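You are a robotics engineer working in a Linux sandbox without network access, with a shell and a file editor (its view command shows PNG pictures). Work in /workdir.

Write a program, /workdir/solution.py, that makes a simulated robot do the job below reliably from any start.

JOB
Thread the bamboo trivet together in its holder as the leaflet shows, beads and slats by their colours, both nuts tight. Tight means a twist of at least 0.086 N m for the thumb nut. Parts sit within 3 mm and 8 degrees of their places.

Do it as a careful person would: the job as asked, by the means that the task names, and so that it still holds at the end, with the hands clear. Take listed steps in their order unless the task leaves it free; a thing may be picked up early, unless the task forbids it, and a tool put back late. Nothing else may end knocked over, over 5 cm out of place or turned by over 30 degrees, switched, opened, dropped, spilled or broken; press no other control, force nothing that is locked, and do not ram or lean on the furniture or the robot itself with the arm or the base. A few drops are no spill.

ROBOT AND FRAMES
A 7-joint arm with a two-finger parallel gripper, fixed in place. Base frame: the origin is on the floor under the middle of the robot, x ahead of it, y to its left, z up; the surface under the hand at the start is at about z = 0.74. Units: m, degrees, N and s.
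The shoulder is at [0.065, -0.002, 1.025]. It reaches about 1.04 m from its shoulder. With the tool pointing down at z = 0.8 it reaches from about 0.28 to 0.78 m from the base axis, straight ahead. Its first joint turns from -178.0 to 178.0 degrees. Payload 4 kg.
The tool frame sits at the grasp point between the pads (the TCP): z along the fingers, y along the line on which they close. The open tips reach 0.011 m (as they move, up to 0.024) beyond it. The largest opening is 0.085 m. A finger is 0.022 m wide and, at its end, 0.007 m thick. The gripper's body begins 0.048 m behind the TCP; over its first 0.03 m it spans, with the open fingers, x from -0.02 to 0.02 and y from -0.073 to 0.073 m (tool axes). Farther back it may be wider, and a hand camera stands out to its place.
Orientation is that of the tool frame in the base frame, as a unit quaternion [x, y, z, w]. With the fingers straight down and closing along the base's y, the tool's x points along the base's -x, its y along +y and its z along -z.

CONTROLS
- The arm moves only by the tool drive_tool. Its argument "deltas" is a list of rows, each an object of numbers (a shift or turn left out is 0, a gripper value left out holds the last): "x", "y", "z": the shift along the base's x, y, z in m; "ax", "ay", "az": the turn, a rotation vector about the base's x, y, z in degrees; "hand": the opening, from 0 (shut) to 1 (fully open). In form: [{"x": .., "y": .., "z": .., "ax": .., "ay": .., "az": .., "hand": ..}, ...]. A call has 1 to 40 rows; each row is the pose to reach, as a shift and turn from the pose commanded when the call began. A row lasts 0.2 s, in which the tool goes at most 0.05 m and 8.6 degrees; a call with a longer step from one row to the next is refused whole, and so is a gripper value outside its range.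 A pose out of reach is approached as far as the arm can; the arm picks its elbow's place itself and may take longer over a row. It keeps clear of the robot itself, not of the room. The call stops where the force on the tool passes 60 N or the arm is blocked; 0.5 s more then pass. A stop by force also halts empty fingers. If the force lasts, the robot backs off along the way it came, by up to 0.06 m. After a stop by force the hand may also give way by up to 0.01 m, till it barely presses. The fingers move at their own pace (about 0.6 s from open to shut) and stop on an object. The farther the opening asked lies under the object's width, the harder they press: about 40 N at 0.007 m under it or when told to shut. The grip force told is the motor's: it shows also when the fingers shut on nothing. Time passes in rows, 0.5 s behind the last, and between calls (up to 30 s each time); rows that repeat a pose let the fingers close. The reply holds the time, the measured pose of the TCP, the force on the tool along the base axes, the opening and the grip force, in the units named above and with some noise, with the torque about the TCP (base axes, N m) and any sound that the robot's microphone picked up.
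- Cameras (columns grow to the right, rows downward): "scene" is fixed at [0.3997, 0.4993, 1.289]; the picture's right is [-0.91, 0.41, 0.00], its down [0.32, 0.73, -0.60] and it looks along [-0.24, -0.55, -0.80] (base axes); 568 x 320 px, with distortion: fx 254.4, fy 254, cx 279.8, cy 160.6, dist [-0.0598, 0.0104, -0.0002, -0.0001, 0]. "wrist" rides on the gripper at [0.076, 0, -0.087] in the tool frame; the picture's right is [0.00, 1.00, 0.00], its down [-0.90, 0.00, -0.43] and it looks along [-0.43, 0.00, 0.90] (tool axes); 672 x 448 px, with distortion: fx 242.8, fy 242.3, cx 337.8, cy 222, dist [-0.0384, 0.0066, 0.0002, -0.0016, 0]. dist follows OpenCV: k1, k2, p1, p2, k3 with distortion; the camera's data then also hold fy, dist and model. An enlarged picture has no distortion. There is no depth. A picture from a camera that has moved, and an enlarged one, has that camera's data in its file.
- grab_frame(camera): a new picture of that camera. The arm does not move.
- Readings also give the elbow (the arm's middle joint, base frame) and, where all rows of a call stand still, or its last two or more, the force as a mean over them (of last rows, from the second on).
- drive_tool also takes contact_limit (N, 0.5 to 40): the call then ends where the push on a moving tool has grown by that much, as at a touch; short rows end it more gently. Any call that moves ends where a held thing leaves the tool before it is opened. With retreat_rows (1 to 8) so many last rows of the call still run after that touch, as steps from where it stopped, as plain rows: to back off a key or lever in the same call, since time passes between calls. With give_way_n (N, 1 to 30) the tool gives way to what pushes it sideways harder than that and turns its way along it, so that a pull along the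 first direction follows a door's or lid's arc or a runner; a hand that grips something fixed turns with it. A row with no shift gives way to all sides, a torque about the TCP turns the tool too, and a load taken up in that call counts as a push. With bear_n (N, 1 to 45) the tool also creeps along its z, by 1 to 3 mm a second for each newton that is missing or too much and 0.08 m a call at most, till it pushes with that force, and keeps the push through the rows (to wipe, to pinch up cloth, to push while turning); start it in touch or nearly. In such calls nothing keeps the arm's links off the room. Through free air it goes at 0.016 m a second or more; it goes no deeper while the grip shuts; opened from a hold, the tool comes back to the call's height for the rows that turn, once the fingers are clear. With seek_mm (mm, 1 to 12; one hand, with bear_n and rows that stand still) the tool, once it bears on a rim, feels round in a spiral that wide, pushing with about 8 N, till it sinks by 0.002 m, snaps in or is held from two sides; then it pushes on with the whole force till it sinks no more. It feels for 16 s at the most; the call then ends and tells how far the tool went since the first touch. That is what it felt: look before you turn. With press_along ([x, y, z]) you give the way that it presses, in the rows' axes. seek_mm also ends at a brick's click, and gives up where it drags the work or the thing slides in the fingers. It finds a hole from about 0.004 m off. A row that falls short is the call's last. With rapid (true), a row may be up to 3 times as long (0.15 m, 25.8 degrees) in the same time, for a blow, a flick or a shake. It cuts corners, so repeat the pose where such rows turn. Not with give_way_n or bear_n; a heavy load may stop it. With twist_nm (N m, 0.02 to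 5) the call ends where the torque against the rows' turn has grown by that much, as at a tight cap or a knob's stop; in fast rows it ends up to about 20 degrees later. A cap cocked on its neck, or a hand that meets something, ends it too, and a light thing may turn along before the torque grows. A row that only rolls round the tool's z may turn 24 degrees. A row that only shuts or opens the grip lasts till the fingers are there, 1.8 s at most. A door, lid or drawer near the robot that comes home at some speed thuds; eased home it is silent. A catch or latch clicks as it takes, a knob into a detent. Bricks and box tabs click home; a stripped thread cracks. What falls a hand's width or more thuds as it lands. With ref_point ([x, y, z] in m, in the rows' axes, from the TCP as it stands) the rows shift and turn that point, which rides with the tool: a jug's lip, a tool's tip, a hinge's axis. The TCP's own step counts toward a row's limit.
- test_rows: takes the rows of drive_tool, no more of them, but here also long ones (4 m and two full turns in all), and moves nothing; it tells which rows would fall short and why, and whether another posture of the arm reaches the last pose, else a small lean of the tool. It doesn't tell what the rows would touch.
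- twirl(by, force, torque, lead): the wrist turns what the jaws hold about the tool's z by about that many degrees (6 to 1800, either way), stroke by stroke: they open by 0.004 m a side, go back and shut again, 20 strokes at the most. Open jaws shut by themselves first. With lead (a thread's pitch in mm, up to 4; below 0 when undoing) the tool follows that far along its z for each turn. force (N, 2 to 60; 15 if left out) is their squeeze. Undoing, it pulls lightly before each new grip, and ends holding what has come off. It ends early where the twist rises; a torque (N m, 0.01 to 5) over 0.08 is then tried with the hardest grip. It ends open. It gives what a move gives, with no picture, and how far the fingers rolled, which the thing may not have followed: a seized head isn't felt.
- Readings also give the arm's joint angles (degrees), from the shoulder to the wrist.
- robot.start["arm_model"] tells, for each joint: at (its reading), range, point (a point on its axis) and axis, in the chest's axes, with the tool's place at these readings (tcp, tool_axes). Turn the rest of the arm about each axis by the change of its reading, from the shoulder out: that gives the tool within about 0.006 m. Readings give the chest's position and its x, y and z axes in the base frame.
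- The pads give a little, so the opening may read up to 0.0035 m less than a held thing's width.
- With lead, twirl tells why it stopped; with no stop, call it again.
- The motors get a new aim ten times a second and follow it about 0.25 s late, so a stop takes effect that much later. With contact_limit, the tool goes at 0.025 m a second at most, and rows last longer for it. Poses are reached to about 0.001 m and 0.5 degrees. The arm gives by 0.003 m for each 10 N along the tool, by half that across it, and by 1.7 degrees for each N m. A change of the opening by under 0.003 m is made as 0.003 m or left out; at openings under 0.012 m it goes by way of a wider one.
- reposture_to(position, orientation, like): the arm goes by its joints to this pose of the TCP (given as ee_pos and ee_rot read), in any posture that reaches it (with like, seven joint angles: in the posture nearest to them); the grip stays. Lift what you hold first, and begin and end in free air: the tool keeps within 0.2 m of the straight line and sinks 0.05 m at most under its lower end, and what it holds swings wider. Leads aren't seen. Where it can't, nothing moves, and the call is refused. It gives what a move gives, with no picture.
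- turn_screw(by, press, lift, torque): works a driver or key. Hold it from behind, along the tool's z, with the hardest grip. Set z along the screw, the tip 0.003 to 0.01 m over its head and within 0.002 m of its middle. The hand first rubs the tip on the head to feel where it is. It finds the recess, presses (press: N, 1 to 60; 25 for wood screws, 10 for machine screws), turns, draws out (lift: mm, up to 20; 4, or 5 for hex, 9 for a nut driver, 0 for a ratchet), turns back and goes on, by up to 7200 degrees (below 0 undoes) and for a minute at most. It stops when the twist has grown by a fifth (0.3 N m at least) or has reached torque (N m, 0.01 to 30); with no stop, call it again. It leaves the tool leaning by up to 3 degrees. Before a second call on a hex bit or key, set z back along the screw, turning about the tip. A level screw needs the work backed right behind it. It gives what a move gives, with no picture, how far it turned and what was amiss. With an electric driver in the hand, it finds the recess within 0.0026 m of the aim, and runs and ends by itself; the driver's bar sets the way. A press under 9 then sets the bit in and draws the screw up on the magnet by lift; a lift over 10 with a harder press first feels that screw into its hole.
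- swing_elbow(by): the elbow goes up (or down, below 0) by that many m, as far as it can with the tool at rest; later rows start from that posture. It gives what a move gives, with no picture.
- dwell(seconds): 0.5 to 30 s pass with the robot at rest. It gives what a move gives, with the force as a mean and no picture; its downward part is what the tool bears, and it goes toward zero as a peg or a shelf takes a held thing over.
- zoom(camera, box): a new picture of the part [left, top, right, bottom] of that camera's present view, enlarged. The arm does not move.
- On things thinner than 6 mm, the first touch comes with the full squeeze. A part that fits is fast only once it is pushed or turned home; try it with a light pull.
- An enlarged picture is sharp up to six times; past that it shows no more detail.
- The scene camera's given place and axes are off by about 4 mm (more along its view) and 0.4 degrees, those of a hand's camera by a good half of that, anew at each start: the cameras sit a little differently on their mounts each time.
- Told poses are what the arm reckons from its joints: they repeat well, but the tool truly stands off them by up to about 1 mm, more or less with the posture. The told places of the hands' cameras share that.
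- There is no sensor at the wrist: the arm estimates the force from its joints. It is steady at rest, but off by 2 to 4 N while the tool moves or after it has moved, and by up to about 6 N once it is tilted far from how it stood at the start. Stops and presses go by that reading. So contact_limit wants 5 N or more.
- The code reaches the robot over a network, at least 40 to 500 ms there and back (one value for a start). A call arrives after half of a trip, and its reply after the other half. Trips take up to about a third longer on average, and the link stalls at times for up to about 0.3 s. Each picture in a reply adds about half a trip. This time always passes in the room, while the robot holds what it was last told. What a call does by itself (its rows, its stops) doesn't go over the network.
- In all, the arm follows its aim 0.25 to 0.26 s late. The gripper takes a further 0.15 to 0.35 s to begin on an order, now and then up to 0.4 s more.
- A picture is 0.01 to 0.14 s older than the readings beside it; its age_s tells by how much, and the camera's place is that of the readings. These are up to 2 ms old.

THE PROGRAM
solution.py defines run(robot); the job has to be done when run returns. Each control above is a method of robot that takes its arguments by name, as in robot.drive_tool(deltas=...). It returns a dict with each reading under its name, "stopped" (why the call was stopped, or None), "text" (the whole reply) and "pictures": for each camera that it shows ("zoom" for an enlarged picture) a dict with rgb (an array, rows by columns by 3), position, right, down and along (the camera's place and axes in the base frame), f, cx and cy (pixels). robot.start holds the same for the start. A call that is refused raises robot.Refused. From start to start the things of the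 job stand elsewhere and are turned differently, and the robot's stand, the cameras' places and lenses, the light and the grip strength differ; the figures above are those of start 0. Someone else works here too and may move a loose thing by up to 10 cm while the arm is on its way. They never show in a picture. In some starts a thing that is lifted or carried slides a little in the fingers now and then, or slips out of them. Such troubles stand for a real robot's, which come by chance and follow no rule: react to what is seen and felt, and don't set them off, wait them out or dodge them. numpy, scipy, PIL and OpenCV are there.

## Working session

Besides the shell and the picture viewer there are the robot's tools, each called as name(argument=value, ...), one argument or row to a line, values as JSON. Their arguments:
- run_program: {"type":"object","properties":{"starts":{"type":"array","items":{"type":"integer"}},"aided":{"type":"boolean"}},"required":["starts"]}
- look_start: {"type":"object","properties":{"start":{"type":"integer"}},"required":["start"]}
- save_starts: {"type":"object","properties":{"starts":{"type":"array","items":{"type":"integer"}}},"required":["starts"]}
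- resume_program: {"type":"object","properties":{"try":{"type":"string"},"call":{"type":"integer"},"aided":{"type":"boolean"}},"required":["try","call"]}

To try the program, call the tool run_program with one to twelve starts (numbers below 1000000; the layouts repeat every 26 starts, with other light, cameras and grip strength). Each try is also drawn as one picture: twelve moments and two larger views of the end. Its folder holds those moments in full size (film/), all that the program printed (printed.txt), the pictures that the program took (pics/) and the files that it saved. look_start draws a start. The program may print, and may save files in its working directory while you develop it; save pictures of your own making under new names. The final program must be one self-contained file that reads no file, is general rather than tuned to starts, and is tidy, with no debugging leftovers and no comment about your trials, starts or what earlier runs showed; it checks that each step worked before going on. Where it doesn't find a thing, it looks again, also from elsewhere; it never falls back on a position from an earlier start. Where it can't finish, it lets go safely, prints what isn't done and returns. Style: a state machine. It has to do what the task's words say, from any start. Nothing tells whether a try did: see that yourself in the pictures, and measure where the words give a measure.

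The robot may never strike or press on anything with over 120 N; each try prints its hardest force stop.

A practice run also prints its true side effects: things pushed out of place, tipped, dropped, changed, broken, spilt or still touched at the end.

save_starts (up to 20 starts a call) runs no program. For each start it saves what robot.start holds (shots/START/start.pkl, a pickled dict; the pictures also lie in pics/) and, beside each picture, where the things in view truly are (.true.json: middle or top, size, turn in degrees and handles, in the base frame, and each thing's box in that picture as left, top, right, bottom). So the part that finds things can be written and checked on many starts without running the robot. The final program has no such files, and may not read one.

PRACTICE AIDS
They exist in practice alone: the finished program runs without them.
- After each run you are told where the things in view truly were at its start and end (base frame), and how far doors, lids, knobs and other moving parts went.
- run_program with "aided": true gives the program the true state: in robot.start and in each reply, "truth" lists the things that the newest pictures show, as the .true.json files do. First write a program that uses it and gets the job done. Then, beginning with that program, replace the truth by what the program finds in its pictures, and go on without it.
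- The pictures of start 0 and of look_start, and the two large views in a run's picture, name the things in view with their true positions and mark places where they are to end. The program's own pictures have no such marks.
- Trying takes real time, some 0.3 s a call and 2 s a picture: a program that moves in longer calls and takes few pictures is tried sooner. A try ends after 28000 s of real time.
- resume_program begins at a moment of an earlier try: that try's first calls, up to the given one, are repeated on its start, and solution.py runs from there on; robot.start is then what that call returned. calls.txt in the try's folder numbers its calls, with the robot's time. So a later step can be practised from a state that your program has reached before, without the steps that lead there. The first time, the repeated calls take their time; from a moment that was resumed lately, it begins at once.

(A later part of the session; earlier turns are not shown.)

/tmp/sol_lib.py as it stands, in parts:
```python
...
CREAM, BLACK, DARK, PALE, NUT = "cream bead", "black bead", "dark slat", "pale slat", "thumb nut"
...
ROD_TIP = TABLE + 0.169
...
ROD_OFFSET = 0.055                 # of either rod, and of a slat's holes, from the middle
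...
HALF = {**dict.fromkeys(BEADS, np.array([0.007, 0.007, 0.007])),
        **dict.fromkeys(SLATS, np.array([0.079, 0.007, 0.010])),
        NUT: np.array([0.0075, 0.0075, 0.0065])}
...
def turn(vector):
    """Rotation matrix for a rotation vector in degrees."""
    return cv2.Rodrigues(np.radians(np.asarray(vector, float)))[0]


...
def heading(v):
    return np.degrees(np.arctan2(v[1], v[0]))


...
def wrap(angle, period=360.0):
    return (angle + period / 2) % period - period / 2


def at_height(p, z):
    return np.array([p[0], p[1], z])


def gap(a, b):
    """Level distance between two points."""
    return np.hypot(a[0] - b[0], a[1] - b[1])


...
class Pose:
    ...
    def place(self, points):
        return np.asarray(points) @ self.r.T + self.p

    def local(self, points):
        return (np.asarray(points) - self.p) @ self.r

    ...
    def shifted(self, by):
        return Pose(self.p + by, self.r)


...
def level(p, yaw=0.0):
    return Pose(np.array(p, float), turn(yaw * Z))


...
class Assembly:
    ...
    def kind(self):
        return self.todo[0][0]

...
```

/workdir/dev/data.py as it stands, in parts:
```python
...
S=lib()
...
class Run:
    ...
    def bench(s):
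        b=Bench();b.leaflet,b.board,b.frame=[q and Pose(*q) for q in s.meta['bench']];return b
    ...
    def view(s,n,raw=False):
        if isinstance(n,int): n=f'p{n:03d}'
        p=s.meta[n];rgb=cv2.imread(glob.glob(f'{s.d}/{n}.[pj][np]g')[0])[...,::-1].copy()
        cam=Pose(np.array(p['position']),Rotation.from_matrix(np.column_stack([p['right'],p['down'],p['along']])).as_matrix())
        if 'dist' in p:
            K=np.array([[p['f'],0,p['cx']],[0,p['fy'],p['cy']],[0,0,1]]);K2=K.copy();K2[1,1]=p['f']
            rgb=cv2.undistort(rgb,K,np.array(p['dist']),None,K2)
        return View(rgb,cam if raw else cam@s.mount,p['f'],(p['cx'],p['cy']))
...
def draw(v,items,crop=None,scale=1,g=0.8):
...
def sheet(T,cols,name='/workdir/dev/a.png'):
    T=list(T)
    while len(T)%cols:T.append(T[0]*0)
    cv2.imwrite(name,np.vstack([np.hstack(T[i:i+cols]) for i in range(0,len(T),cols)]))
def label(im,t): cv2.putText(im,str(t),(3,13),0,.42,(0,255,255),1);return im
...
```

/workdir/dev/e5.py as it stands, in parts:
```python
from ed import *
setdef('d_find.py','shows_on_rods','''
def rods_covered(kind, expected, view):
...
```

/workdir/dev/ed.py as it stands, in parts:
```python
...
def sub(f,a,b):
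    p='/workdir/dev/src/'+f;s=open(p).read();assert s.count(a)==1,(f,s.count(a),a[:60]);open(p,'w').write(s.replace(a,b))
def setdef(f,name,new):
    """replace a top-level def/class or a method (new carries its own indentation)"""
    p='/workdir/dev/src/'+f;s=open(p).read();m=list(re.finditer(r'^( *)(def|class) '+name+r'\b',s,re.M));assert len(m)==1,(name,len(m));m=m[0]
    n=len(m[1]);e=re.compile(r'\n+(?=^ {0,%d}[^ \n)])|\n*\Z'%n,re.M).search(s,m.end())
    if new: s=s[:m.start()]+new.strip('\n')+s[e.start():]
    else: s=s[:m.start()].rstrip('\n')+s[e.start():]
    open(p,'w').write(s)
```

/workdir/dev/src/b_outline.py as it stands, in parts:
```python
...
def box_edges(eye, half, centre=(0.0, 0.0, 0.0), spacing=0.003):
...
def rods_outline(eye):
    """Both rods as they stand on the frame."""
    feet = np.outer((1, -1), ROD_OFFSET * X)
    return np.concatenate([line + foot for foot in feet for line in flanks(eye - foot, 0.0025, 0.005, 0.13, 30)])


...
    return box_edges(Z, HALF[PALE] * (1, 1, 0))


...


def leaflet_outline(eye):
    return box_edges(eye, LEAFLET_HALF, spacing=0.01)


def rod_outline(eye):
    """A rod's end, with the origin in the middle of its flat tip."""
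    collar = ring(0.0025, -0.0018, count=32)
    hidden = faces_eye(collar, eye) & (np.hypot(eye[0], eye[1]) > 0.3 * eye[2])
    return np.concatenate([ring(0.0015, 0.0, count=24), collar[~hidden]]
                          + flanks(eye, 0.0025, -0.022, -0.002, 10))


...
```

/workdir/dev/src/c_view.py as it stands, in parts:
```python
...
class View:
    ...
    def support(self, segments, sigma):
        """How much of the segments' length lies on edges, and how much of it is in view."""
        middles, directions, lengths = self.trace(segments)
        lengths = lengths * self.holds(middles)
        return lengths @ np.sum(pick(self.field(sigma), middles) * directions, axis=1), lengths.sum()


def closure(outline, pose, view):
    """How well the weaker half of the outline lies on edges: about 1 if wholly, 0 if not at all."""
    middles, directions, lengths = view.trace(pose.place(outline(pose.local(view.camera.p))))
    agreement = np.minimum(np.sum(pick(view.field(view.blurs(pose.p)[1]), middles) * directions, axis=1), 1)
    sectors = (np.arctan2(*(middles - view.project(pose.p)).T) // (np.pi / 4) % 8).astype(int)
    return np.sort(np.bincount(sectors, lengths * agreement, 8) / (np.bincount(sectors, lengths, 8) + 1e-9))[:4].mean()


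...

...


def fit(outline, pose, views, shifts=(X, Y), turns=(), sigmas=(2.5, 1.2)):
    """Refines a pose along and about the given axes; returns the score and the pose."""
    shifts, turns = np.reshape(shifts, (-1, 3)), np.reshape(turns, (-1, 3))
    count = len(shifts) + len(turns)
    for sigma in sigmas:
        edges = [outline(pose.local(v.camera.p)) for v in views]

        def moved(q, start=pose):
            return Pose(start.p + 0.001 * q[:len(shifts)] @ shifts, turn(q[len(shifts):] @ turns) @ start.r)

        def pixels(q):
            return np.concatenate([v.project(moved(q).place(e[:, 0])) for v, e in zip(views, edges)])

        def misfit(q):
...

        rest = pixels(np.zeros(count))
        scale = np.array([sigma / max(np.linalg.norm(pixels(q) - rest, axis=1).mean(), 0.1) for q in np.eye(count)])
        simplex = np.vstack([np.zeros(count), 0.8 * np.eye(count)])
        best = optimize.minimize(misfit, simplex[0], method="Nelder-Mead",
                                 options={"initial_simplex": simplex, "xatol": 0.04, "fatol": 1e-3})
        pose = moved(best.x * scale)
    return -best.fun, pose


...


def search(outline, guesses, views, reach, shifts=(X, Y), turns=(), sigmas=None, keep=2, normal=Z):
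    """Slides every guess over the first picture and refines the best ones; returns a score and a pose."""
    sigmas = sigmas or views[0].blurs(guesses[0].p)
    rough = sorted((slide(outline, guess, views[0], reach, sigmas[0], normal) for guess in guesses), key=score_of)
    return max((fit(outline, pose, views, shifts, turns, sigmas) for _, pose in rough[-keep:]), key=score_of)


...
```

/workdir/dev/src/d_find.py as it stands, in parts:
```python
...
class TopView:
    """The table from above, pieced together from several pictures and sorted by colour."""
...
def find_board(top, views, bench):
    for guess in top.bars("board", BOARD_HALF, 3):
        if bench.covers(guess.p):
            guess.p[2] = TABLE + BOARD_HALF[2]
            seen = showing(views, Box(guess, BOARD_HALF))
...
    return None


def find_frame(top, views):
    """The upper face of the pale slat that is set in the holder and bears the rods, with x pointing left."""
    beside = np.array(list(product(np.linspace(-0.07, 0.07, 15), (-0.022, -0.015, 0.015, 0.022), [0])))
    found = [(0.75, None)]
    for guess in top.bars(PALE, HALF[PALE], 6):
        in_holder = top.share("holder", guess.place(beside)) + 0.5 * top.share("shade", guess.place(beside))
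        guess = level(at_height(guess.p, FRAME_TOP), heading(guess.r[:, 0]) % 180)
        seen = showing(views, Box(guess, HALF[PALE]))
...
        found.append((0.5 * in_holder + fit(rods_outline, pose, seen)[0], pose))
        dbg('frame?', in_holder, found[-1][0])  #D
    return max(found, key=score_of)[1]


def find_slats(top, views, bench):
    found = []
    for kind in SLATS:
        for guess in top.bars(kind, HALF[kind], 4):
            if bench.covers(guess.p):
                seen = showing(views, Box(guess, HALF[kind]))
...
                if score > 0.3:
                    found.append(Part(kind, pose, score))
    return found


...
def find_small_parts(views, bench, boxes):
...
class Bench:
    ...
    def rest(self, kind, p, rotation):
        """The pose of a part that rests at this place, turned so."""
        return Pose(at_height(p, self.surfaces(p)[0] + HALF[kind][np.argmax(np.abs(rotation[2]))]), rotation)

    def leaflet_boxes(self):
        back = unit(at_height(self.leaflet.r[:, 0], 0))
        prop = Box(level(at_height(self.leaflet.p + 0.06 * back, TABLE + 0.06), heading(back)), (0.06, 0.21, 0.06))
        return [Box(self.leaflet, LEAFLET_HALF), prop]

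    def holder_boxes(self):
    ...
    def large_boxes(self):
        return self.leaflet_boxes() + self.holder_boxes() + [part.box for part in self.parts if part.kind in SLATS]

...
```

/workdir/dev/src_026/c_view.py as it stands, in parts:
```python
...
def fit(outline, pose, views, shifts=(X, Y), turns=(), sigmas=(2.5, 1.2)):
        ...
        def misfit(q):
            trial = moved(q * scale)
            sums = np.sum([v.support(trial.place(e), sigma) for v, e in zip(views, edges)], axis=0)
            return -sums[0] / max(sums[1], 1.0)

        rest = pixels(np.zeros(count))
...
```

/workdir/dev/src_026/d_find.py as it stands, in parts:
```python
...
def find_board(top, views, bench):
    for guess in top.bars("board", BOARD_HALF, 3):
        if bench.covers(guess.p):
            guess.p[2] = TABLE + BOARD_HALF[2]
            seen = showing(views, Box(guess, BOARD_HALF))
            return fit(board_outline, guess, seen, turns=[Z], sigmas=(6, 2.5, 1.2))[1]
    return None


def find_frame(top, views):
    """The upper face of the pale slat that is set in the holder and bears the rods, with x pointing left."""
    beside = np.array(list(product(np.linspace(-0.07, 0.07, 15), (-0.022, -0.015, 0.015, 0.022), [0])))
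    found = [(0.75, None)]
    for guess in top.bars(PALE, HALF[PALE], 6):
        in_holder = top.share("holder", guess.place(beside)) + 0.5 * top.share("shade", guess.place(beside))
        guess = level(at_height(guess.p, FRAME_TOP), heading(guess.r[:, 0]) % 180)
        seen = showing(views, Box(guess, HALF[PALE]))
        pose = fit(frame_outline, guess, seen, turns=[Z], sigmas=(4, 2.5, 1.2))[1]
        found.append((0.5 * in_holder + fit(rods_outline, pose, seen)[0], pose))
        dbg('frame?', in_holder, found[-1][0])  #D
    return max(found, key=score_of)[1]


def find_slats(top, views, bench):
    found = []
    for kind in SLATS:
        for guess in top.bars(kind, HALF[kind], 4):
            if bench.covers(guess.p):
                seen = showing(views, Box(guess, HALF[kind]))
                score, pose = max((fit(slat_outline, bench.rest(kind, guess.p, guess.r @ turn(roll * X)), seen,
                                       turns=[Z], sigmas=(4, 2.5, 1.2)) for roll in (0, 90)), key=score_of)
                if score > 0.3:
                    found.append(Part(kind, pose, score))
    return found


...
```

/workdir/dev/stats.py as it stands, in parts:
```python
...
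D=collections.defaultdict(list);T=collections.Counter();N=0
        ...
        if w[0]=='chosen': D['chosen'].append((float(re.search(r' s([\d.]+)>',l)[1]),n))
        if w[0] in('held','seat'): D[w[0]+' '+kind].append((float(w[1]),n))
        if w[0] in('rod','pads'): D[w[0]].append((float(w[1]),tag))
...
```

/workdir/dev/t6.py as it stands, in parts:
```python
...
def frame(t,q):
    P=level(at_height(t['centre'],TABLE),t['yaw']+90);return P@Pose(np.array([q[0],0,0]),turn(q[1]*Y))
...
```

View /workdir/dev/a.png

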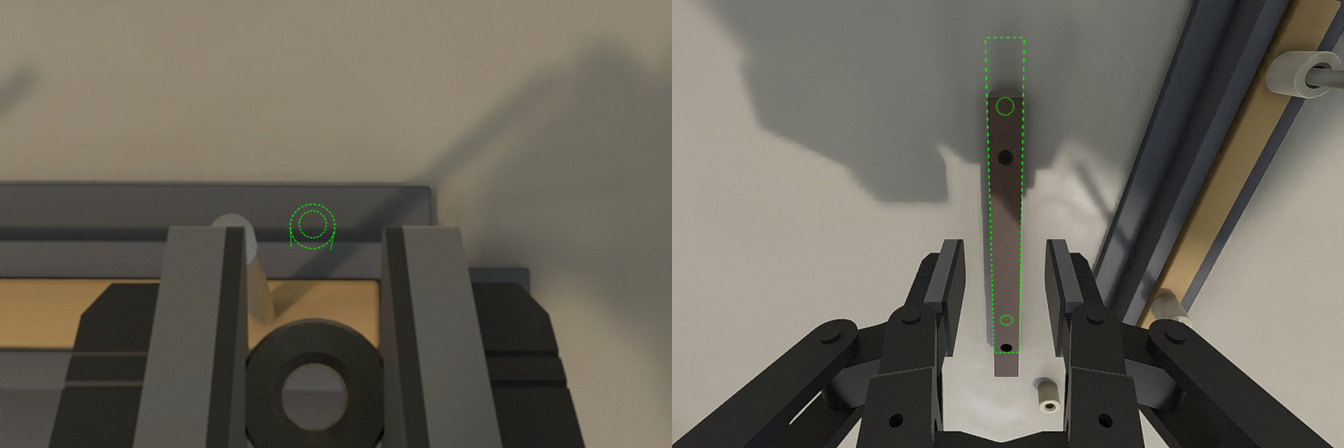

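```bash
cd /workdir/dev && diff -rq src src_026; cat t7.py | head -40; cat > e6.py <<'E'
from ed import *
sub('c_view.py','''def fit(outline, pose, views,''','''def agreement(pose, edges, views):
    """The share of an outline, given for each of the pictures, that lies on edges."""
    on_edges, in_view = np.sum([view.support(pose.place(e), sigma) for view, e, sigma in zip(views, *edges)], axis=0)
    return on_edges / max(in_view, 1.0)


def fit(outline, pose, views,''')
setdef('c_view.py','agreement','''
def share_on_edges(pose, edges, views, sigma):
    """The share of an outline, given for each of the pictures, that lies on their edges."""
    on_edges, in_view = np.sum([v.support(pose.place(e), sigma) for v, e in zip(views, edges)], axis=0)
    return on_edges / max(in_view, 1.0)
''')
sub('c_view.py','''            trial = moved(q * scale)
            sums = np.sum([v.support(trial.place(e), sigma) for v, e in zip(views, edges)], axis=0)
            return -sums[0] / max(sums[1], 1.0)
''','''            return -share_on_edges(moved(q * scale), edges, views, sigma)
''')
sub('c_view.py','''def search(outline, guesses,''','''def fit_lengthwise(outline, pose, views, shifts=(X, Y), turns=(Z,)):
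    """Refines the pose of a long thing whose sides fit already, trying every shift along them."""
    edges = [outline(pose.local(view.camera.p)) for view in views]
    options = (pose.shifted(by * pose.r[:, 0]) for by in np.linspace(-0.05, 0.05, 161))
    best = max(options, key=lambda option: share_on_edges(option, edges, views, 2.5))
    return max((fit(outline, guess, views, shifts, turns) for guess in (pose, best)), key=score_of)


def search(outline, guesses,''')
setdef('b_outline.py','frame_outline','')
sub('b_outline.py','''def leaflet_outline(eye):''','''def frame_top_outline(_eye):
    return box_edges(Z, HALF[PALE] * (1, 1, 0))


def frame_outline(eye):
    return np.concatenate([frame_top_outline(eye), rods_outline(eye)])


def leaflet_outline(eye):''')
sub('d_find.py','''            return fit(board_outline, guess, seen, turns=[Z], sigmas=(6, 2.5, 1.2))[1]
''','''            rough = fit(board_outline, guess, seen, turns=[Z], sigmas=(6, 2.5))[1]
            return fit_lengthwise(board_outline, rough, seen)[1]
''')
sub('d_find.py','''        pose = fit(frame_outline, guess, seen, turns=[Z], sigmas=(4, 2.5, 1.2))[1]
''','''        rough = fit(frame_top_outline, guess, seen, turns=[Z], sigmas=(4, 2.5, 1.2))[1]
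        pose = fit_lengthwise(frame_outline, rough, seen)[1]
''')
sub('d_find.py','''                score, pose = max((fit(slat_outline, bench.rest(kind, guess.p, guess.r @ turn(roll * X)), seen,
                                       turns=[Z], sigmas=(4, 2.5, 1.2)) for roll in (0, 90)), key=score_of)
''','''                postures = [bench.rest(kind, guess.p, guess.r @ turn(roll * X)) for roll in (0, 90)]
                rough = [fit(slat_outline, pose, seen, turns=[Z], sigmas=(4, 2.5))[1] for pose in postures]
                score, pose = max((fit_lengthwise(slat_outline, pose, seen) for pose in rough), key=score_of)
''')
E
python3 e6.py
cat > t16.py <<'E'
"""first survey of full runs against the truth"""
from data import *
import re,time
from multiprocessing import Pool
cv2.setNumThreads(1);S.dbg=lambda *a:0
SMALL='-s' in sys.argv
def one(d):
    r=Run(d);st=None;N=[]
    for l in open(d+'/log.txt'):
        if l.startswith('STATE'):
            if st=='SURVEY':break
            st=l.split()[1]
        m=re.match(r'  #(\d+) zoom',l)
        if m and st=='SURVEY':N.append(int(m[1]))
    views=[r.view(n) for n in N];T={}
    for n in N:
        for t in r.meta[f'p{n:03d}']['truth']:T[t['name'],tuple(t['centre'])]=t
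    T=list(T.values());b=r.bench();t0=time.time()
    b.frame=find_frame(TopView(views,b.leaflet_boxes()),views);top=TopView(views,b.leaflet_boxes()+b.holder_boxes())
    b.board=find_board(top,views,b);b.parts=find_slats(top,views,b)
    def err(name,p):
        t=min((t for t in T if t['name']==name),key=lambda t:gap(t['centre'],p.p));e=p.local(t['centre'])*1000
        return f"{e[0]:.0f},{e[1]:.0f},{wrap(t['yaw']-heading(p.r[:,0]),90):.1f}"
    o=f'{d[14:]} F {err("trivet frame",b.frame)} B {err("bead board",b.board)} '+' '.join(f'{p.kind[0]}{p.turns_needed or ""} {err(p.kind,p.pose)} s{p.score:.2f}' for p in b.parts)
    if SMALL:
        P=find_small_parts(views,b,b.large_boxes())
        o+=''.join(f" MISS {t['name']}" for t in T if t['name'] in (CREAM,BLACK,NUT) and not any(p.kind==t['name'] and gap(p.pose.p,t['centre'])<.008 for p in P))
        o+=''.join(f" FALSE {p.kind} {p.score:.2f}" for p in P if not any(p.kind==t['name'] and gap(p.pose.p,t['centre'])<.008 for t in T))
    return o+f' {time.time()-t0:.0f}s'
with Pool(2) as p:
    for R in p.imap(one,sorted(sum((glob.glob(f'/workdir/runs/{a}*') for a in sys.argv[1:]),[]))): print(R)
E
python3 t16.py 021 026 018
```

```text
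from data import *
import time
from multiprocessing import Pool
cv2.setNumThreads(1)
def one(d):
    r=Run(d);V=[r.view(n) for n in r.meta if n[0]=='s' and 't' in n];b=Bench();o=[];t0=time.time()
    b.leaflet=find_leaflet(r.view('leafw'));t1=time.time()
    if b.leaflet is None: return f'{r.n} no leaflet'
    L=r.things('leaflet');o.append(f"L{((b.leaflet.p-L[0]['centre'])[:2]*1000+(21,0)).round()}" if L else 'L?')
    top=TopView(V,b.leaflet_boxes());b.board=find_board(top,V);b.frame=find_frame(top,V)
    if b.frame is None: return f'{r.n} no frame'
    for n,p in(('board',b.board),('frame',b.frame)):
        t=r.things(n)[0];o.append(f"{n}{((p.p-t['centre'])[:2]*1000).round(1)}{wrap(heading(p.r[:,0])-t['yaw'],90):.1f}")
    pickle.dump([(q.p,q.r) for q in(b.leaflet,b.board,b.frame)],open(d+"/bench.pkl","wb"));fixed=b.leaflet_boxes()+b.holder_boxes();top=TopView(V,fixed)
    P=find_slats(top,V,b);t2=time.time();P+=find_small_parts(V,b,fixed+[p.box for p in P]);t3=time.time()
    o.append(f't {t1-t0:.0f} {t2-t1:.0f} {t3-t2:.0f}');used=[];sc=[];er=[]
    for t in r.known:
        if t['name'] not in HALF: continue
        m=[p for p in P if gap(p.pose.p,t['centre'])<.008]
        if not m: o.append(f"\n   MISS {t['name']} {t['centre']} {t['tilt']}");continue
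        p=m[0];used.append(p);sc.append(p.score);er.append(np.linalg.norm(p.pose.p-t['centre'])*1000)
        if p.kind!=t['name'] or (p.pose.r[2,2]<.5)!=(t['tilt']>45) or er[-1]>3.5: o.append(f"\n   BAD {t['name']} {t['centre']} {t['tilt']} -> {p.kind} {p.pose.p*1000} {p.pose.r[2,2]:.0f} {p.score:.2f}")
    o.append(f'\n   true min {np.sort(sc)[:3]} err {np.mean(er):.1f} false '+' '.join(f'{p.kind[:2]}{p.score:.2f}{(p.pose.p[:2]*1000).round()}' for p in P if p not in used and p.score>.2))
    return f'{r.n} '+' '.join(o)
with Pool(2) as p:
    for l in p.imap(one,[d for d in RUNS if len(sys.argv)<2 or d.split('start')[-1] in sys.argv[1:]]): print(l)
018_start0 F 2,-3,-0.6 B 3,-1,0.3 d -0,0,-0.1 s0.81 d -1,-1,-0.1 s0.84 p 0,-2,-0.8 s0.85 p -1,-0,-0.5 s0.90 10s
018_start17 F 1,-0,-0.1 B -2,2,0.3 d 2,1,-0.6 s0.90 d 1,1,-0.0 s0.86 p 3,0,0.1 s0.93 p 0,2,-0.6 s0.87 9s
018_start6 F -1,1,-0.0 B -1,-2,0.2 d 1,1,-0.4 s0.75 d -1,1,0.1 s0.79 p 1,2,-0.6 s0.95 p -1,1,0.4 s0.84 9s
018_start9 F -1,-0,-0.3 B 1,-2,0.4 d -2,-0,0.0 s0.79 d -2,-0,0.0 s0.82 p -2,1,-0.3 s0.79 p -2,-1,0.5 s0.91 10s
021_start1 F -0,-1,-0.1 B 0,0,0.2 d 0,0,-0.5 s0.84 d 0,-1,-0.6 s0.83 p -0,-1,-0.2 s0.75 p 0,1,0.0 s0.75 9s
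021_start10 F -1,2,-0.1 B -1,-0,0.1 d -3,0,0.3 s0.86 d -0,3,-0.4 s0.87 p -4,0,-0.0 s0.97 p -2,2,-0.6 s0.88 10s
021_start11 F -0,1,-0.0 B -1,0,-0.0 d -0,1,0.0 s0.89 d -0,1,0.0 s0.91 p 0,1,0.1 s0.80 p 1,1,0.2 s0.85 9s
021_start12 F -1,1,-0.0 B 1,1,-0.0 d 0,2,0.4 s0.77 d -0,2,0.3 s0.95 p -1,2,0.3 s0.97 p 0,2,0.3 s0.95 10s
021_start14 F 0,2,0.3 B -3,2,0.1 d 1,2,-0.3 s0.92 d 2,-1,0.5 s0.86 p 0,3,0.3 s0.81 p 1,2,0.5 s0.75 10s
021_start17 F 1,-0,-0.1 B -2,2,0.3 d 2,1,-0.6 s0.93 d 2,1,-0.1 s0.84 p 3,-0,0.1 s0.93 p 0,2,-0.6 s0.87 10s
021_start2 F -0,-1,-0.0 B -1,-2,0.1 d -0,-1,-0.4 s0.69 d -0,-1,-0.4 s0.87 p 0,0,-0.3 s0.91 p -0,-0,-0.6 s0.83 11s
021_start3 F -0,1,0.1 B -1,-0,-0.4 d -1,1,0.4 s0.79 d -1,1,0.0 s0.80 p -1,2,0.1 s0.94 p 0,0,0.4 s0.84 9s
021_start4 F -1,-0,-0.1 B 1,-1,0.0 d -1,-0,0.0 s0.91 d -1,1,-0.6 s0.90 p -0,0,0.0 s0.85 p -1,-1,-0.2 s0.91 9s
021_start5 F 0,-1,-0.4 B 1,1,-0.1 d -1,-0,-0.5 s0.82 d -1,-0,0.4 s0.94 p 0,-1,0.1 s0.92 p -1,-1,0.2 s0.89 9s
021_start7 F 1,1,0.2 B -1,1,-0.1 d 1,-1,-0.2 s0.96 d 1,-0,0.5 s0.89 p -0,1,-0.1 s0.81 p 1,-0,-0.2 s0.87 9s
021_start8 F 2,-1,-0.1 B -1,1,0.0 d 1,-1,0.3 s0.82 d 1,0,0.8 s0.56 p 1,1,-0.6 s0.82 p 1,0,-0.4 s0.86 10s
026_start13 F 1,2,0.7 B 2,0,0.3 d 1,2,0.1 s0.95 d 1,3,0.1 s0.84 p 1,2,-0.4 s0.97 p -1,3,0.1 s0.79 10s
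026_start15 F 1,-1,0.1 B -1,-1,-0.5 d -1,-1,-0.2 s0.87 d 0,-0,0.2 s0.99 p -0,-0,-0.4 s0.92 p -0,-1,0.1 s0.96 10s
026_start16 F -1,1,0.2 B -1,-1,-0.0 d -1,1,-0.1 s0.78 d -1,1,-0.2 s0.89 p -1,2,-0.1 s0.85 p -0,1,0.1 s0.83 10s
026_start18 F -2,1,-0.2 B -2,2,-0.1 d -2,-0,-0.1 s0.94 d -2,0,-0.5 s0.86 p -2,-2,0.3 s0.84 p -2,1,-0.0 s0.86 9s
026_start19 F -1,0,-0.2 B 0,0,-0.2 d -1,1,0.1 s0.80 d -1,-1,-0.5 s0.87 p -0,1,0.3 s0.93 p -1,-0,-0.4 s0.86 9s
026_start20 F -1,2,0.1 B -1,1,-0.5 d 1,1,0.1 s0.86 d 2,2,0.0 s0.94 p 1,2,0.4 s0.89 p 1,2,0.0 s0.87 9s
026_start21 F -1,-1,0.1 B -0,1,0.2 d -1,-1,0.1 s0.94 d -1,-1,0.1 s0.91 p -1,-1,-0.3 s0.93 p -0,-1,0.3 s0.92 10s
026_start22 F -2,2,0.0 B 0,-2,-0.0 d -2,1,0.7 s0.98 d -1,2,0.6 s0.82 p -2,2,-0.3 s0.87 p -2,2,0.2 s0.88 9s
026_start23 F 0,0,-1.2 B 0,-0,0.4 d -0,1,0.6 s0.80 d -0,0,0.1 s0.81 p 1,1,0.2 s0.85 p -0,1,0.4 s0.81 10s
026_start24 F 0,0,0.1 B -0,1,0.0 d 0,0,0.2 s0.86 d 0,0,-0.2 s0.88 p 1,0,-0.3 s0.83 p 1,0,-0.1 s0.87 9s
026_start25 F 1,2,-0.1 B -2,1,-0.2 d 1,4,-0.1 s0.72 d -1,3,0.4 s0.88 p -0,3,-0.4 s0.87 p -1,2,0.1 s0.94 9s
026_start5 F -0,-1,-0.3 B 1,1,0.0 d -1,-0,-0.5 s0.88 d -1,0,0.4 s0.93 p -0,-1,0.0 s0.92 p -1,-1,0.2 s0.88 9s
```

```bash
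cd /workdir/dev; python3 - <<'E'
import re
s=open('stats.py').read()
s=s.replace("        if w[0] in('held','seat'): D[w[0]+' '+kind].append((float(w[1]),n))","""        if w[0]=='held': D[w[0]+' '+kind].append((float(w[1]),n))
        if w[0]=='seat':
            k=('EMPTY '+' '.join(pw[1:])) if pw[0]=='NEXT' else kind
            D['seat '+k].append((float(w[1]),n));D['bare '+k].append((float(w[2]),n))
        pw=w""")
open('stats.py','w').write(s)
E
python3 stats.py 026_start5 026_start13 026_start16 026_start18 026_start19 026_start20 026_start21 026_start22 026_start23 026_start24 | cut -c1-150
```

```text
16#288 ALIGN black bead  heard: thud stopped in row 6: the held thing left the tool;
16#408 SURVEY pale slat  out of reach, approached as far as the arm can: row 2 (row 
22#289 ALIGN black bead  heard: thud, thud stopped in row 10: the held thing left th
5#394 SURVEY pale slat  out of reach, approached as far as the arm can: row 2 (row 
F ALIGN 784 [0.14 0.84 1.79 3.25 6.27] 5#299 16#236
F APPROACH 537 [0.2  0.8  1.82 3.27 5.46] 18#82 16#418
F CALIBRATE 20 [0.82 0.94 1.72 2.21 2.62] 5#2 23#2
F CHECK 368 [0.3  0.83 1.93 3.45 5.98] 20#295 16#518
F EXAMINE 13 [0.73 1.22 2.54 3.52 4.42] 20#394 16#333
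F PARK 97 [0.41 0.72 1.62 3.19 5.63] 24#244 21#335
F RECOVER 22 [0.58 0.73 1.99 3.04 3.97] 19#360 16#393
F RETIRE 22 [0.41 0.78 1.8  3.43 4.41] 18#425 23#431
F SET_NUT 80 [0.22 0.99 3.04 4.91 6.76] 20#437 16#506
F SURVEY 92 [0.1  0.97 1.78 3.48 4.28] 18#6 16#408
F TAKE 648 [0.17 0.81 1.91 3.57 5.41] 21#83 21#334
F THREAD 538 [0.24 0.78 1.75 3.51 5.91] 20#356 16#168
F TIGHTEN 200 [0.32 0.7  1.46 2.96 6.02] 18#385 16#511
again  nut 1 [0.86 0.86 0.86 0.86 0.86] 20#399 20#399
again bead 2 [0.85 0.85 0.86 0.88 0.88] 16#338 22#374
again slat 59 [0.11 0.82 0.93 0.97 1.  ] 5#376 20#75
bare black bead 92 [-0.11 -0.02  0.31  0.79  1.  ] 21#296 16#296
bare cream bead 80 [-0.09 -0.02  0.33  0.78  0.99] 24#49 21#232
bare dark slat 51 [-0.06 -0.02  0.44  0.71  0.92] 22#277 19#118
bare pale slat 40 [-0.03  0.01  0.26  0.69  0.72] 19#199 21#183
bare thumb nut 30 [-0.06 -0.02  0.08  0.66  0.84] 22#515 13#372
catches bead 80 [0. 0. 0. 1. 1.] 13#220 5#67
catches slat 40 [0. 0. 1. 1. 2.] 13#249 23#272
chosen 165 [0.38 0.63 0.78 1.   1.  ] 18#288 5#414
force 162 [21.2  23.21 30.8  40.79 41.4 ] 18#340 21#404
held black bead 40 [0.85 0.88 0.91 0.96 1.  ] 19#129 18#150
held cream bead 40 [0.7  0.74 0.8  0.84 0.88] 13#61 16#34
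held dark slat 40 [0.73 0.75 0.87 1.   1.02] 23#259 21#85
held pale slat 40 [0.67 0.76 0.84 0.99 1.01] 18#172 21#169
held thumb nut 20 [0.86 0.86 0.9  0.91 0.93] 19#418 16#497
let go 120 [-0.86 -0.49 -0.1   0.49  2.3 ] 16#272 18#183
pads 10 [0.89 0.9  0.96 0.98 0.98] 23 20
q2 3421 [ 0.  7. 36. 58. 92.] 13#224 22#394
q3 3421 [  0.   1.  19.  46. 138.] 13#111 22#317
q5 3421 [  0.   2.  16.  47. 152.] 13#238 24#140
q7 3421 [  0.   5.  56. 101. 175.] 13#26 13#396
repos ALIGN 44 [1.8  1.93 2.9  4.3  6.3 ] 20#428 20#308
repos APPROACH 21 [1.3 1.6 3.6 7.7 8.6] 21#341 18#111
repos CHECK 26 [ 1.6   1.85  2.9  10.15 11.7 ] 20#122 5#149
repos EXAMINE 1 [5.6 5.6 5.6 5.6 5.6] 22#368 22#368
repos RETIRE 3 [3.  3.4 5.  5.  5. ] 24#429 23#433
repos SURVEY 2 [1.8  2.48 5.2  7.92 8.6 ] 23#109 22#318
repos TIGHTEN 20 [2.   4.8  6.3  7.28 8.  ] 19#438 5#503
rod 180 [0.42 0.65 0.73 0.81 0.85] 22 21
rolled 40 [2159.  2160.9 2175.  2194.1 2261. ] 21#391 19#436
seat black bead 92 [-0.03 -0.01  0.06  0.52  0.59] 22#301 5#368
seat cream bead 80 [-0.04 -0.01  0.26  0.56  0.6 ] 13#200 22#74
seat dark slat 51 [-0.05 -0.01  0.07  0.8   0.9 ] 19#106 5#316
seat pale slat 40 [-0.03  0.    0.43  0.92  0.94] 18#358 16#453
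seat thumb nut 30 [-0.03 -0.02  0.6   0.7   0.75] 5#472 18#423
sunk 20 [1.7  2.61 3.31 4.22 4.51] 19#425 24#411
w black bead 44 [12.7 13.1 13.6 14.1 14.1] 19#126 21#305
w cream bead 40 [12.7 13.2 13.6 14.1 14.1] 5#31 21#217
w dark slat 27 [13.9 14.  14.  14.1 20. ] 23#256 5#267
w pale slat 30 [13.9  13.99 14.   14.1  14.1 ] 23#185 21#347
w thumb nut 21 [14.3 14.7 14.8 14.9 14.9] 13#380 23#374
{'CALIBRATE': 10, 'SURVEY': 39, 'APPROACH': 176, 'TAKE': 123, 'ALIGN': 169, 'THREAD': 157, 'CHECK': 92, 'SET_NUT': 22, 'TIGHTEN': 388, 'RETIRE': 5, 'R
```

```bash
cd /workdir/dev && cat > ev.py <<'E'
import glob,re,sys
for d in sorted(sum((glob.glob(f'/workdir/runs/{a}*') for a in sys.argv[1:]),[])):
    o='';n=0
    for l in open(d+'/log.txt'):
        w=l.split();m=re.match(r'  #(\d+)',l)
        if m:n=m[1]
        if w[0]=='STATE' and w[1]=='THREAD': o+=' '+('S' if 'slat' in l else 'c' if 'cream' in l else 'b')
        if w[0]=='STATE' and w[1] in('SURVEY','REGRIP'): o+=f' {w[1]}@{n}'
        if w[0]=='STATE' and w[1] in('PARK','EXAMINE'): o+=' '+w[1][0]
        if w[0]=='STATE' and w[1]=='CHOOSE': o+='.'
        if w[0]=='MISHAP': o+='!'
        if w[0]=='caught': o+=f'({(float(w[1])-.896)*1000:.0f})'
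        if w[0]=='sunk': o+=f' N{float(w[2]):.1f}'
        if w[0]=='rolled' and w[2]=='True': o+=f' r{w[1]}'
        if l.startswith('let go') and float(w[2])>2: o+=f' LET{float(w[2]):.0f}'
    print(d.split('start')[-1],o)
E
python3 ev.py 026 | cut -c1-260
```

```text
13  SURVEY@3. c(1). c. S. b(0). b(1). S(-1). c(0). c. S. b(-0). b(1). S(-0)(-4) LET2. N3.1 r2160 r2177. N3.4 r2182 r2184
15  SURVEY@3. c(0). c. P. S! P. S! S! P. P. S! P. P. S! S! P. S! S! P. S! S! P. S! S!
16  SURVEY@3. c(0). c(1). S(-1). b(0). b. S(1). c. c(1). S(-1)(-20). b(0).!! SURVEY@310. E P. b.! SURVEY@394. P. S(1). N2.6 r2173 r2175. N2.6 r2213 r2215
18  SURVEY@3. c(-1). c(1). S(-0). b(-0). b. S(4) LET2. c. c. S. b(0). E b. P. S(3). N3.8 r2184 r2186. N2.6 r2184 r2186
19  SURVEY@3. c. c(1). S(-1). b. b. S(0). c(1). c(1). S(0). b. b(-0). P.! SURVEY@360. S(0). N1.7 r2259 r2261. N3.3 r2190 r2192
20  SURVEY@3. c(0). c. S(0). b(-1). b(-0). S. c(0). c. P. S. b(-0). b. P. S. N2.6 r2174 r2176. E P. N3.4 r2171 r2173
21  SURVEY@3. c(-2). c(-2). S. b. b. S. c. c. P. S(-2). b. b. P. S. N4.2 r2159 r2161. N3.8 r2183 r2185
22  SURVEY@3. c. c(-1). S(-0). b(-1). b. S(1). c(0). c. P. S.!! SURVEY@316. b. E P. b. P. S(1). N4.1 r2160 r2162. N3.0 r2160 r2161
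23  SURVEY@3. c. c(-1). S(0). SURVEY@106. b(-1). b. S(0). c. c. S(0)(-2). b(-1). b(-1). P. S. N3.7 r2174 r2176. N2.5 r2166 r2168
24  SURVEY@3. c(-1). c. S(-1). b. b. S. c(-0). c(-0). P. S. b. b(-0). P. S. N4.5 r2174 r2176. N4.5 r2174 r2175
25  SURVEY@3.!! P.!! P.!! P.!! P.!! P.!!
5  SURVEY@3. c. c(1). S. b. b(1). S(1). c. c.! SURVEY@236. P. P. S. b. b.! SURVEY@380. P. S(-1). N3.8 r2173 r2174. N3.1 r2171 r2189
```

```bash
cd /workdir/dev && sed -i "s/^        pw=w/        if w[0][0]!='#': pw=w/" stats.py && python3 stats.py 026 | grep -E "^(seat|bare)" ; python3 - <<'E'
from data import *
import re
S.dbg=print
R=[]
for d in sorted(glob.glob('/workdir/runs/02[16]_*')):
    if d.endswith('start25'):continue
    L=open(d+'/log.txt').read().split('\n')
    for i,l in enumerate(L):
        if l.startswith('STATE'): todo=eval(l[l.index('['):])
        if l.startswith('rod'): R.append((float(l.split()[1]),d,int(re.match(r'  #(\d+)',L[i-1])[1]),l,todo))
R.sort();T=[]
for s,d,n,l,todo in R[:8]:
    print(d[14:],n,l,todo);v=Run(d).view(n);T.append(label(draw(v,[])[84:364,176:496].copy(),f'{d[14:]} {n} {s}'))
sheet(T,4)
E
```

```text
bare EMPTY black bead 40 [0.2  0.27 0.46 0.67 0.76] 5#344 21#99
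bare EMPTY cream bead 31 [0.43 0.58 0.66 0.73 0.83] 5#199 18#50
bare EMPTY dark slat 21 [0.6  0.65 0.75 0.98 0.99] 5#71 21#232
bare EMPTY pale slat 20 [0.56 0.65 0.75 0.85 0.92] 24#316 24#153
bare EMPTY thumb nut 20 [0.22 0.39 0.56 0.72 0.84] 24#393 13#372
bare black bead 52 [-0.11 -0.06  0.06  0.48  1.  ] 21#296 16#296
bare cream bead 42 [-0.09 -0.03  0.02  0.1   0.23] 24#49 5#222
bare dark slat 31 [-0.06 -0.03  0.06  0.72  0.92] 22#277 19#118
bare pale slat 20 [-0.03 -0.    0.03  0.05  0.12] 19#199 21#183
bare thumb nut 20 [-0.06 -0.04  0.07  0.17  0.19] 22#515 13#403
seat EMPTY black bead 40 [-0.01 -0.    0.03  0.06  0.09] 13#124 5#97
seat EMPTY cream bead 31 [-0.04 -0.01  0.02  0.07  0.09] 13#200 19#199
seat EMPTY dark slat 21 [-0.04 -0.03  0.03  0.11  0.14] 19#75 18#236
seat EMPTY pale slat 20 [-0.03 -0.02  0.01  0.06  0.09] 16#145 22#155
seat EMPTY thumb nut 20 [-0.03 -0.02  0.    0.02  0.07] 18#358 16#453
seat black bead 52 [-0.03  0.03  0.48  0.55  0.59] 22#301 5#368
seat cream bead 42 [0.39 0.43 0.5  0.57 0.6 ] 13#50 22#74
seat dark slat 31 [-0.05 -0.01  0.69  0.83  0.9 ] 19#106 5#316
seat pale slat 20 [0.77 0.81 0.88 0.94 0.94] 22#451 16#453
seat thumb nut 20 [0.56 0.58 0.64 0.7  0.75] 23#398 18#423
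026_start22 499 rod 0.4229 [-1.14 -2.11  0.09] [('thumb nut', 1)]
026_start23 413 rod 0.427 [-1.03 -1.38 -0.07] [('thumb nut', 1)]
026_start18 407 rod 0.4472 [ 0.56 -1.91  0.85] [('thumb nut', 1)]
021_start3 448 rod 0.5647 [-0.71 -0.95  1.32] [('thumb nut', -1)]
021_start17 379 rod 0.5886 [1.71 1.45 1.04] [('thumb nut', 1)]
026_start18 375 rod 0.5956 [ 0.43 -1.49  1.64] [('thumb nut', -1)]
026_start23 382 rod 0.6009 [-0.32 -1.39  0.94] [('thumb nut', -1)]
026_start15 141 rod 0.604 [-0.25  0.29  0.  ] [('dark slat', 0)]
```

View /workdir/dev/a.png

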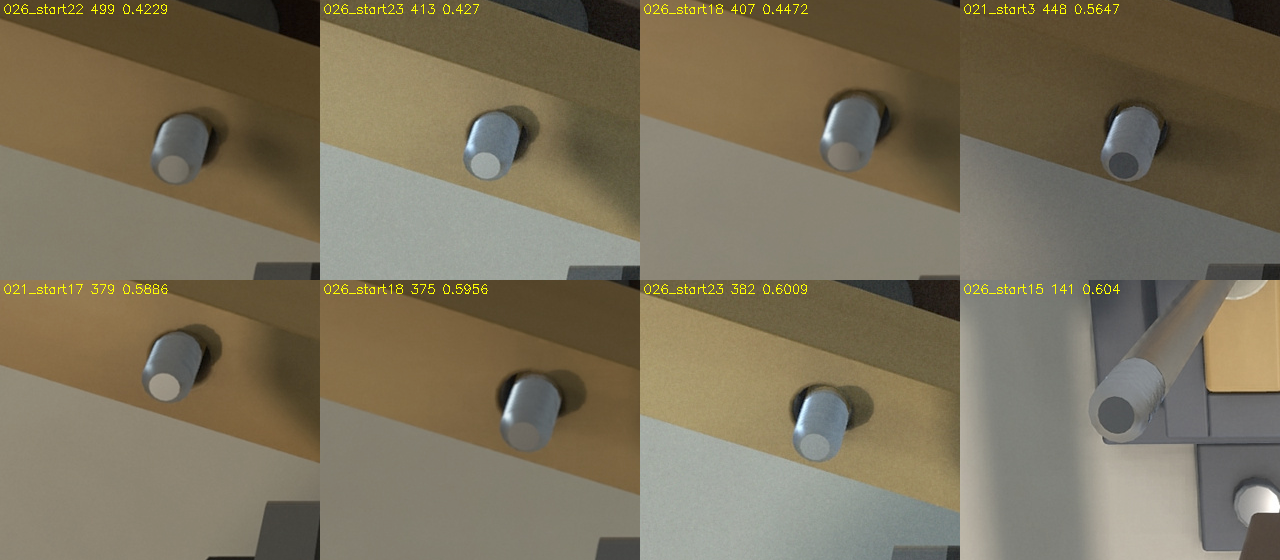

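```bash
cd /workdir/dev && cat > t17.py <<'E'
from data import *
import re
def short(eye):
    e=rod_outline(eye);return e[e[:,:,2].min(1)>-.0065]
T=[];O=[]
for d in sorted(glob.glob('/workdir/runs/02[16]_*')):
    L=open(d+'/log.txt').read().split('\n');r=Run(d);b=r.bench()
    for i,l in enumerate(L):
        if l.startswith('STATE'): todo=eval(l[l.index('['):])
        if l.startswith('rod') and todo[0][0]==NUT:
            n=int(re.match(r'  #(\d+)',L[i-1])[1]);V=[r.view(n-2),r.view(n)];tip=at_height(b.frame.place(todo[0][1]*ROD_OFFSET*X),ROD_TIP)
            s,p=search(rod_outline,[level(tip)],V,.007,np.eye(3));s2,p2=search(short,[level(tip)],V,.007,np.eye(3))
            e=[search(short,[level(tip)],[v],.007) for v in V]
            O.append((s,f'{d[14:]} {n} {s:.2f} {(p.p-tip)*1000} {s2:.2f} {(p2.p-tip)*1000} each {e[0][0]:.2f} {e[1][0]:.2f} {(e[0][1].p-e[1][1].p)[:2]*1000}'))
            if s<.5: T+=[draw(v,[(rod_outline,p)],crop=(220,260)) for v in V]
O.sort();print(*[o for _,o in O[:6]+O[-2:]],sep='\n');sheet(T,6)
E
python3 t17.py
```

```text
026_start23 413 0.42 [-1.03 -1.39 -0.07] 0.79 [-0.18 -0.73  1.56] each 0.79 0.93 [-0.17 -0.68]
026_start22 499 0.43 [-1.15 -2.11  0.11] 0.84 [-0.29 -1.43  1.82] each 0.78 0.89 [ 0.08 -0.67]
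026_start18 407 0.45 [ 0.55 -1.91  0.88] 0.77 [ 1.25 -1.32  2.27] each 0.76 0.77 [ 0.15 -0.89]
021_start3 448 0.56 [-0.74 -0.96  1.23] 0.70 [-0.64 -0.98  0.63] each 0.80 0.91 [-0.52 -0.45]
021_start17 379 0.59 [1.72 1.45 1.07] 0.84 [1.7  1.45 1.01] each 0.83 0.97 [-0.25 -0.56]
026_start23 382 0.59 [-0.36 -1.38  0.87] 0.77 [-0.27 -1.38  0.96] each 0.78 0.84 [-0.15 -0.44]
021_start1 344 0.66 [ 1.51 -0.67  1.42] 0.88 [ 1.52 -0.67  1.45] each 0.81 0.93 [ 0.11 -0.55]
021_start17 350 0.67 [2.21 1.   1.73] 0.92 [2.2  1.01 1.69] each 0.85 0.95 [ 0.25 -0.58]
```

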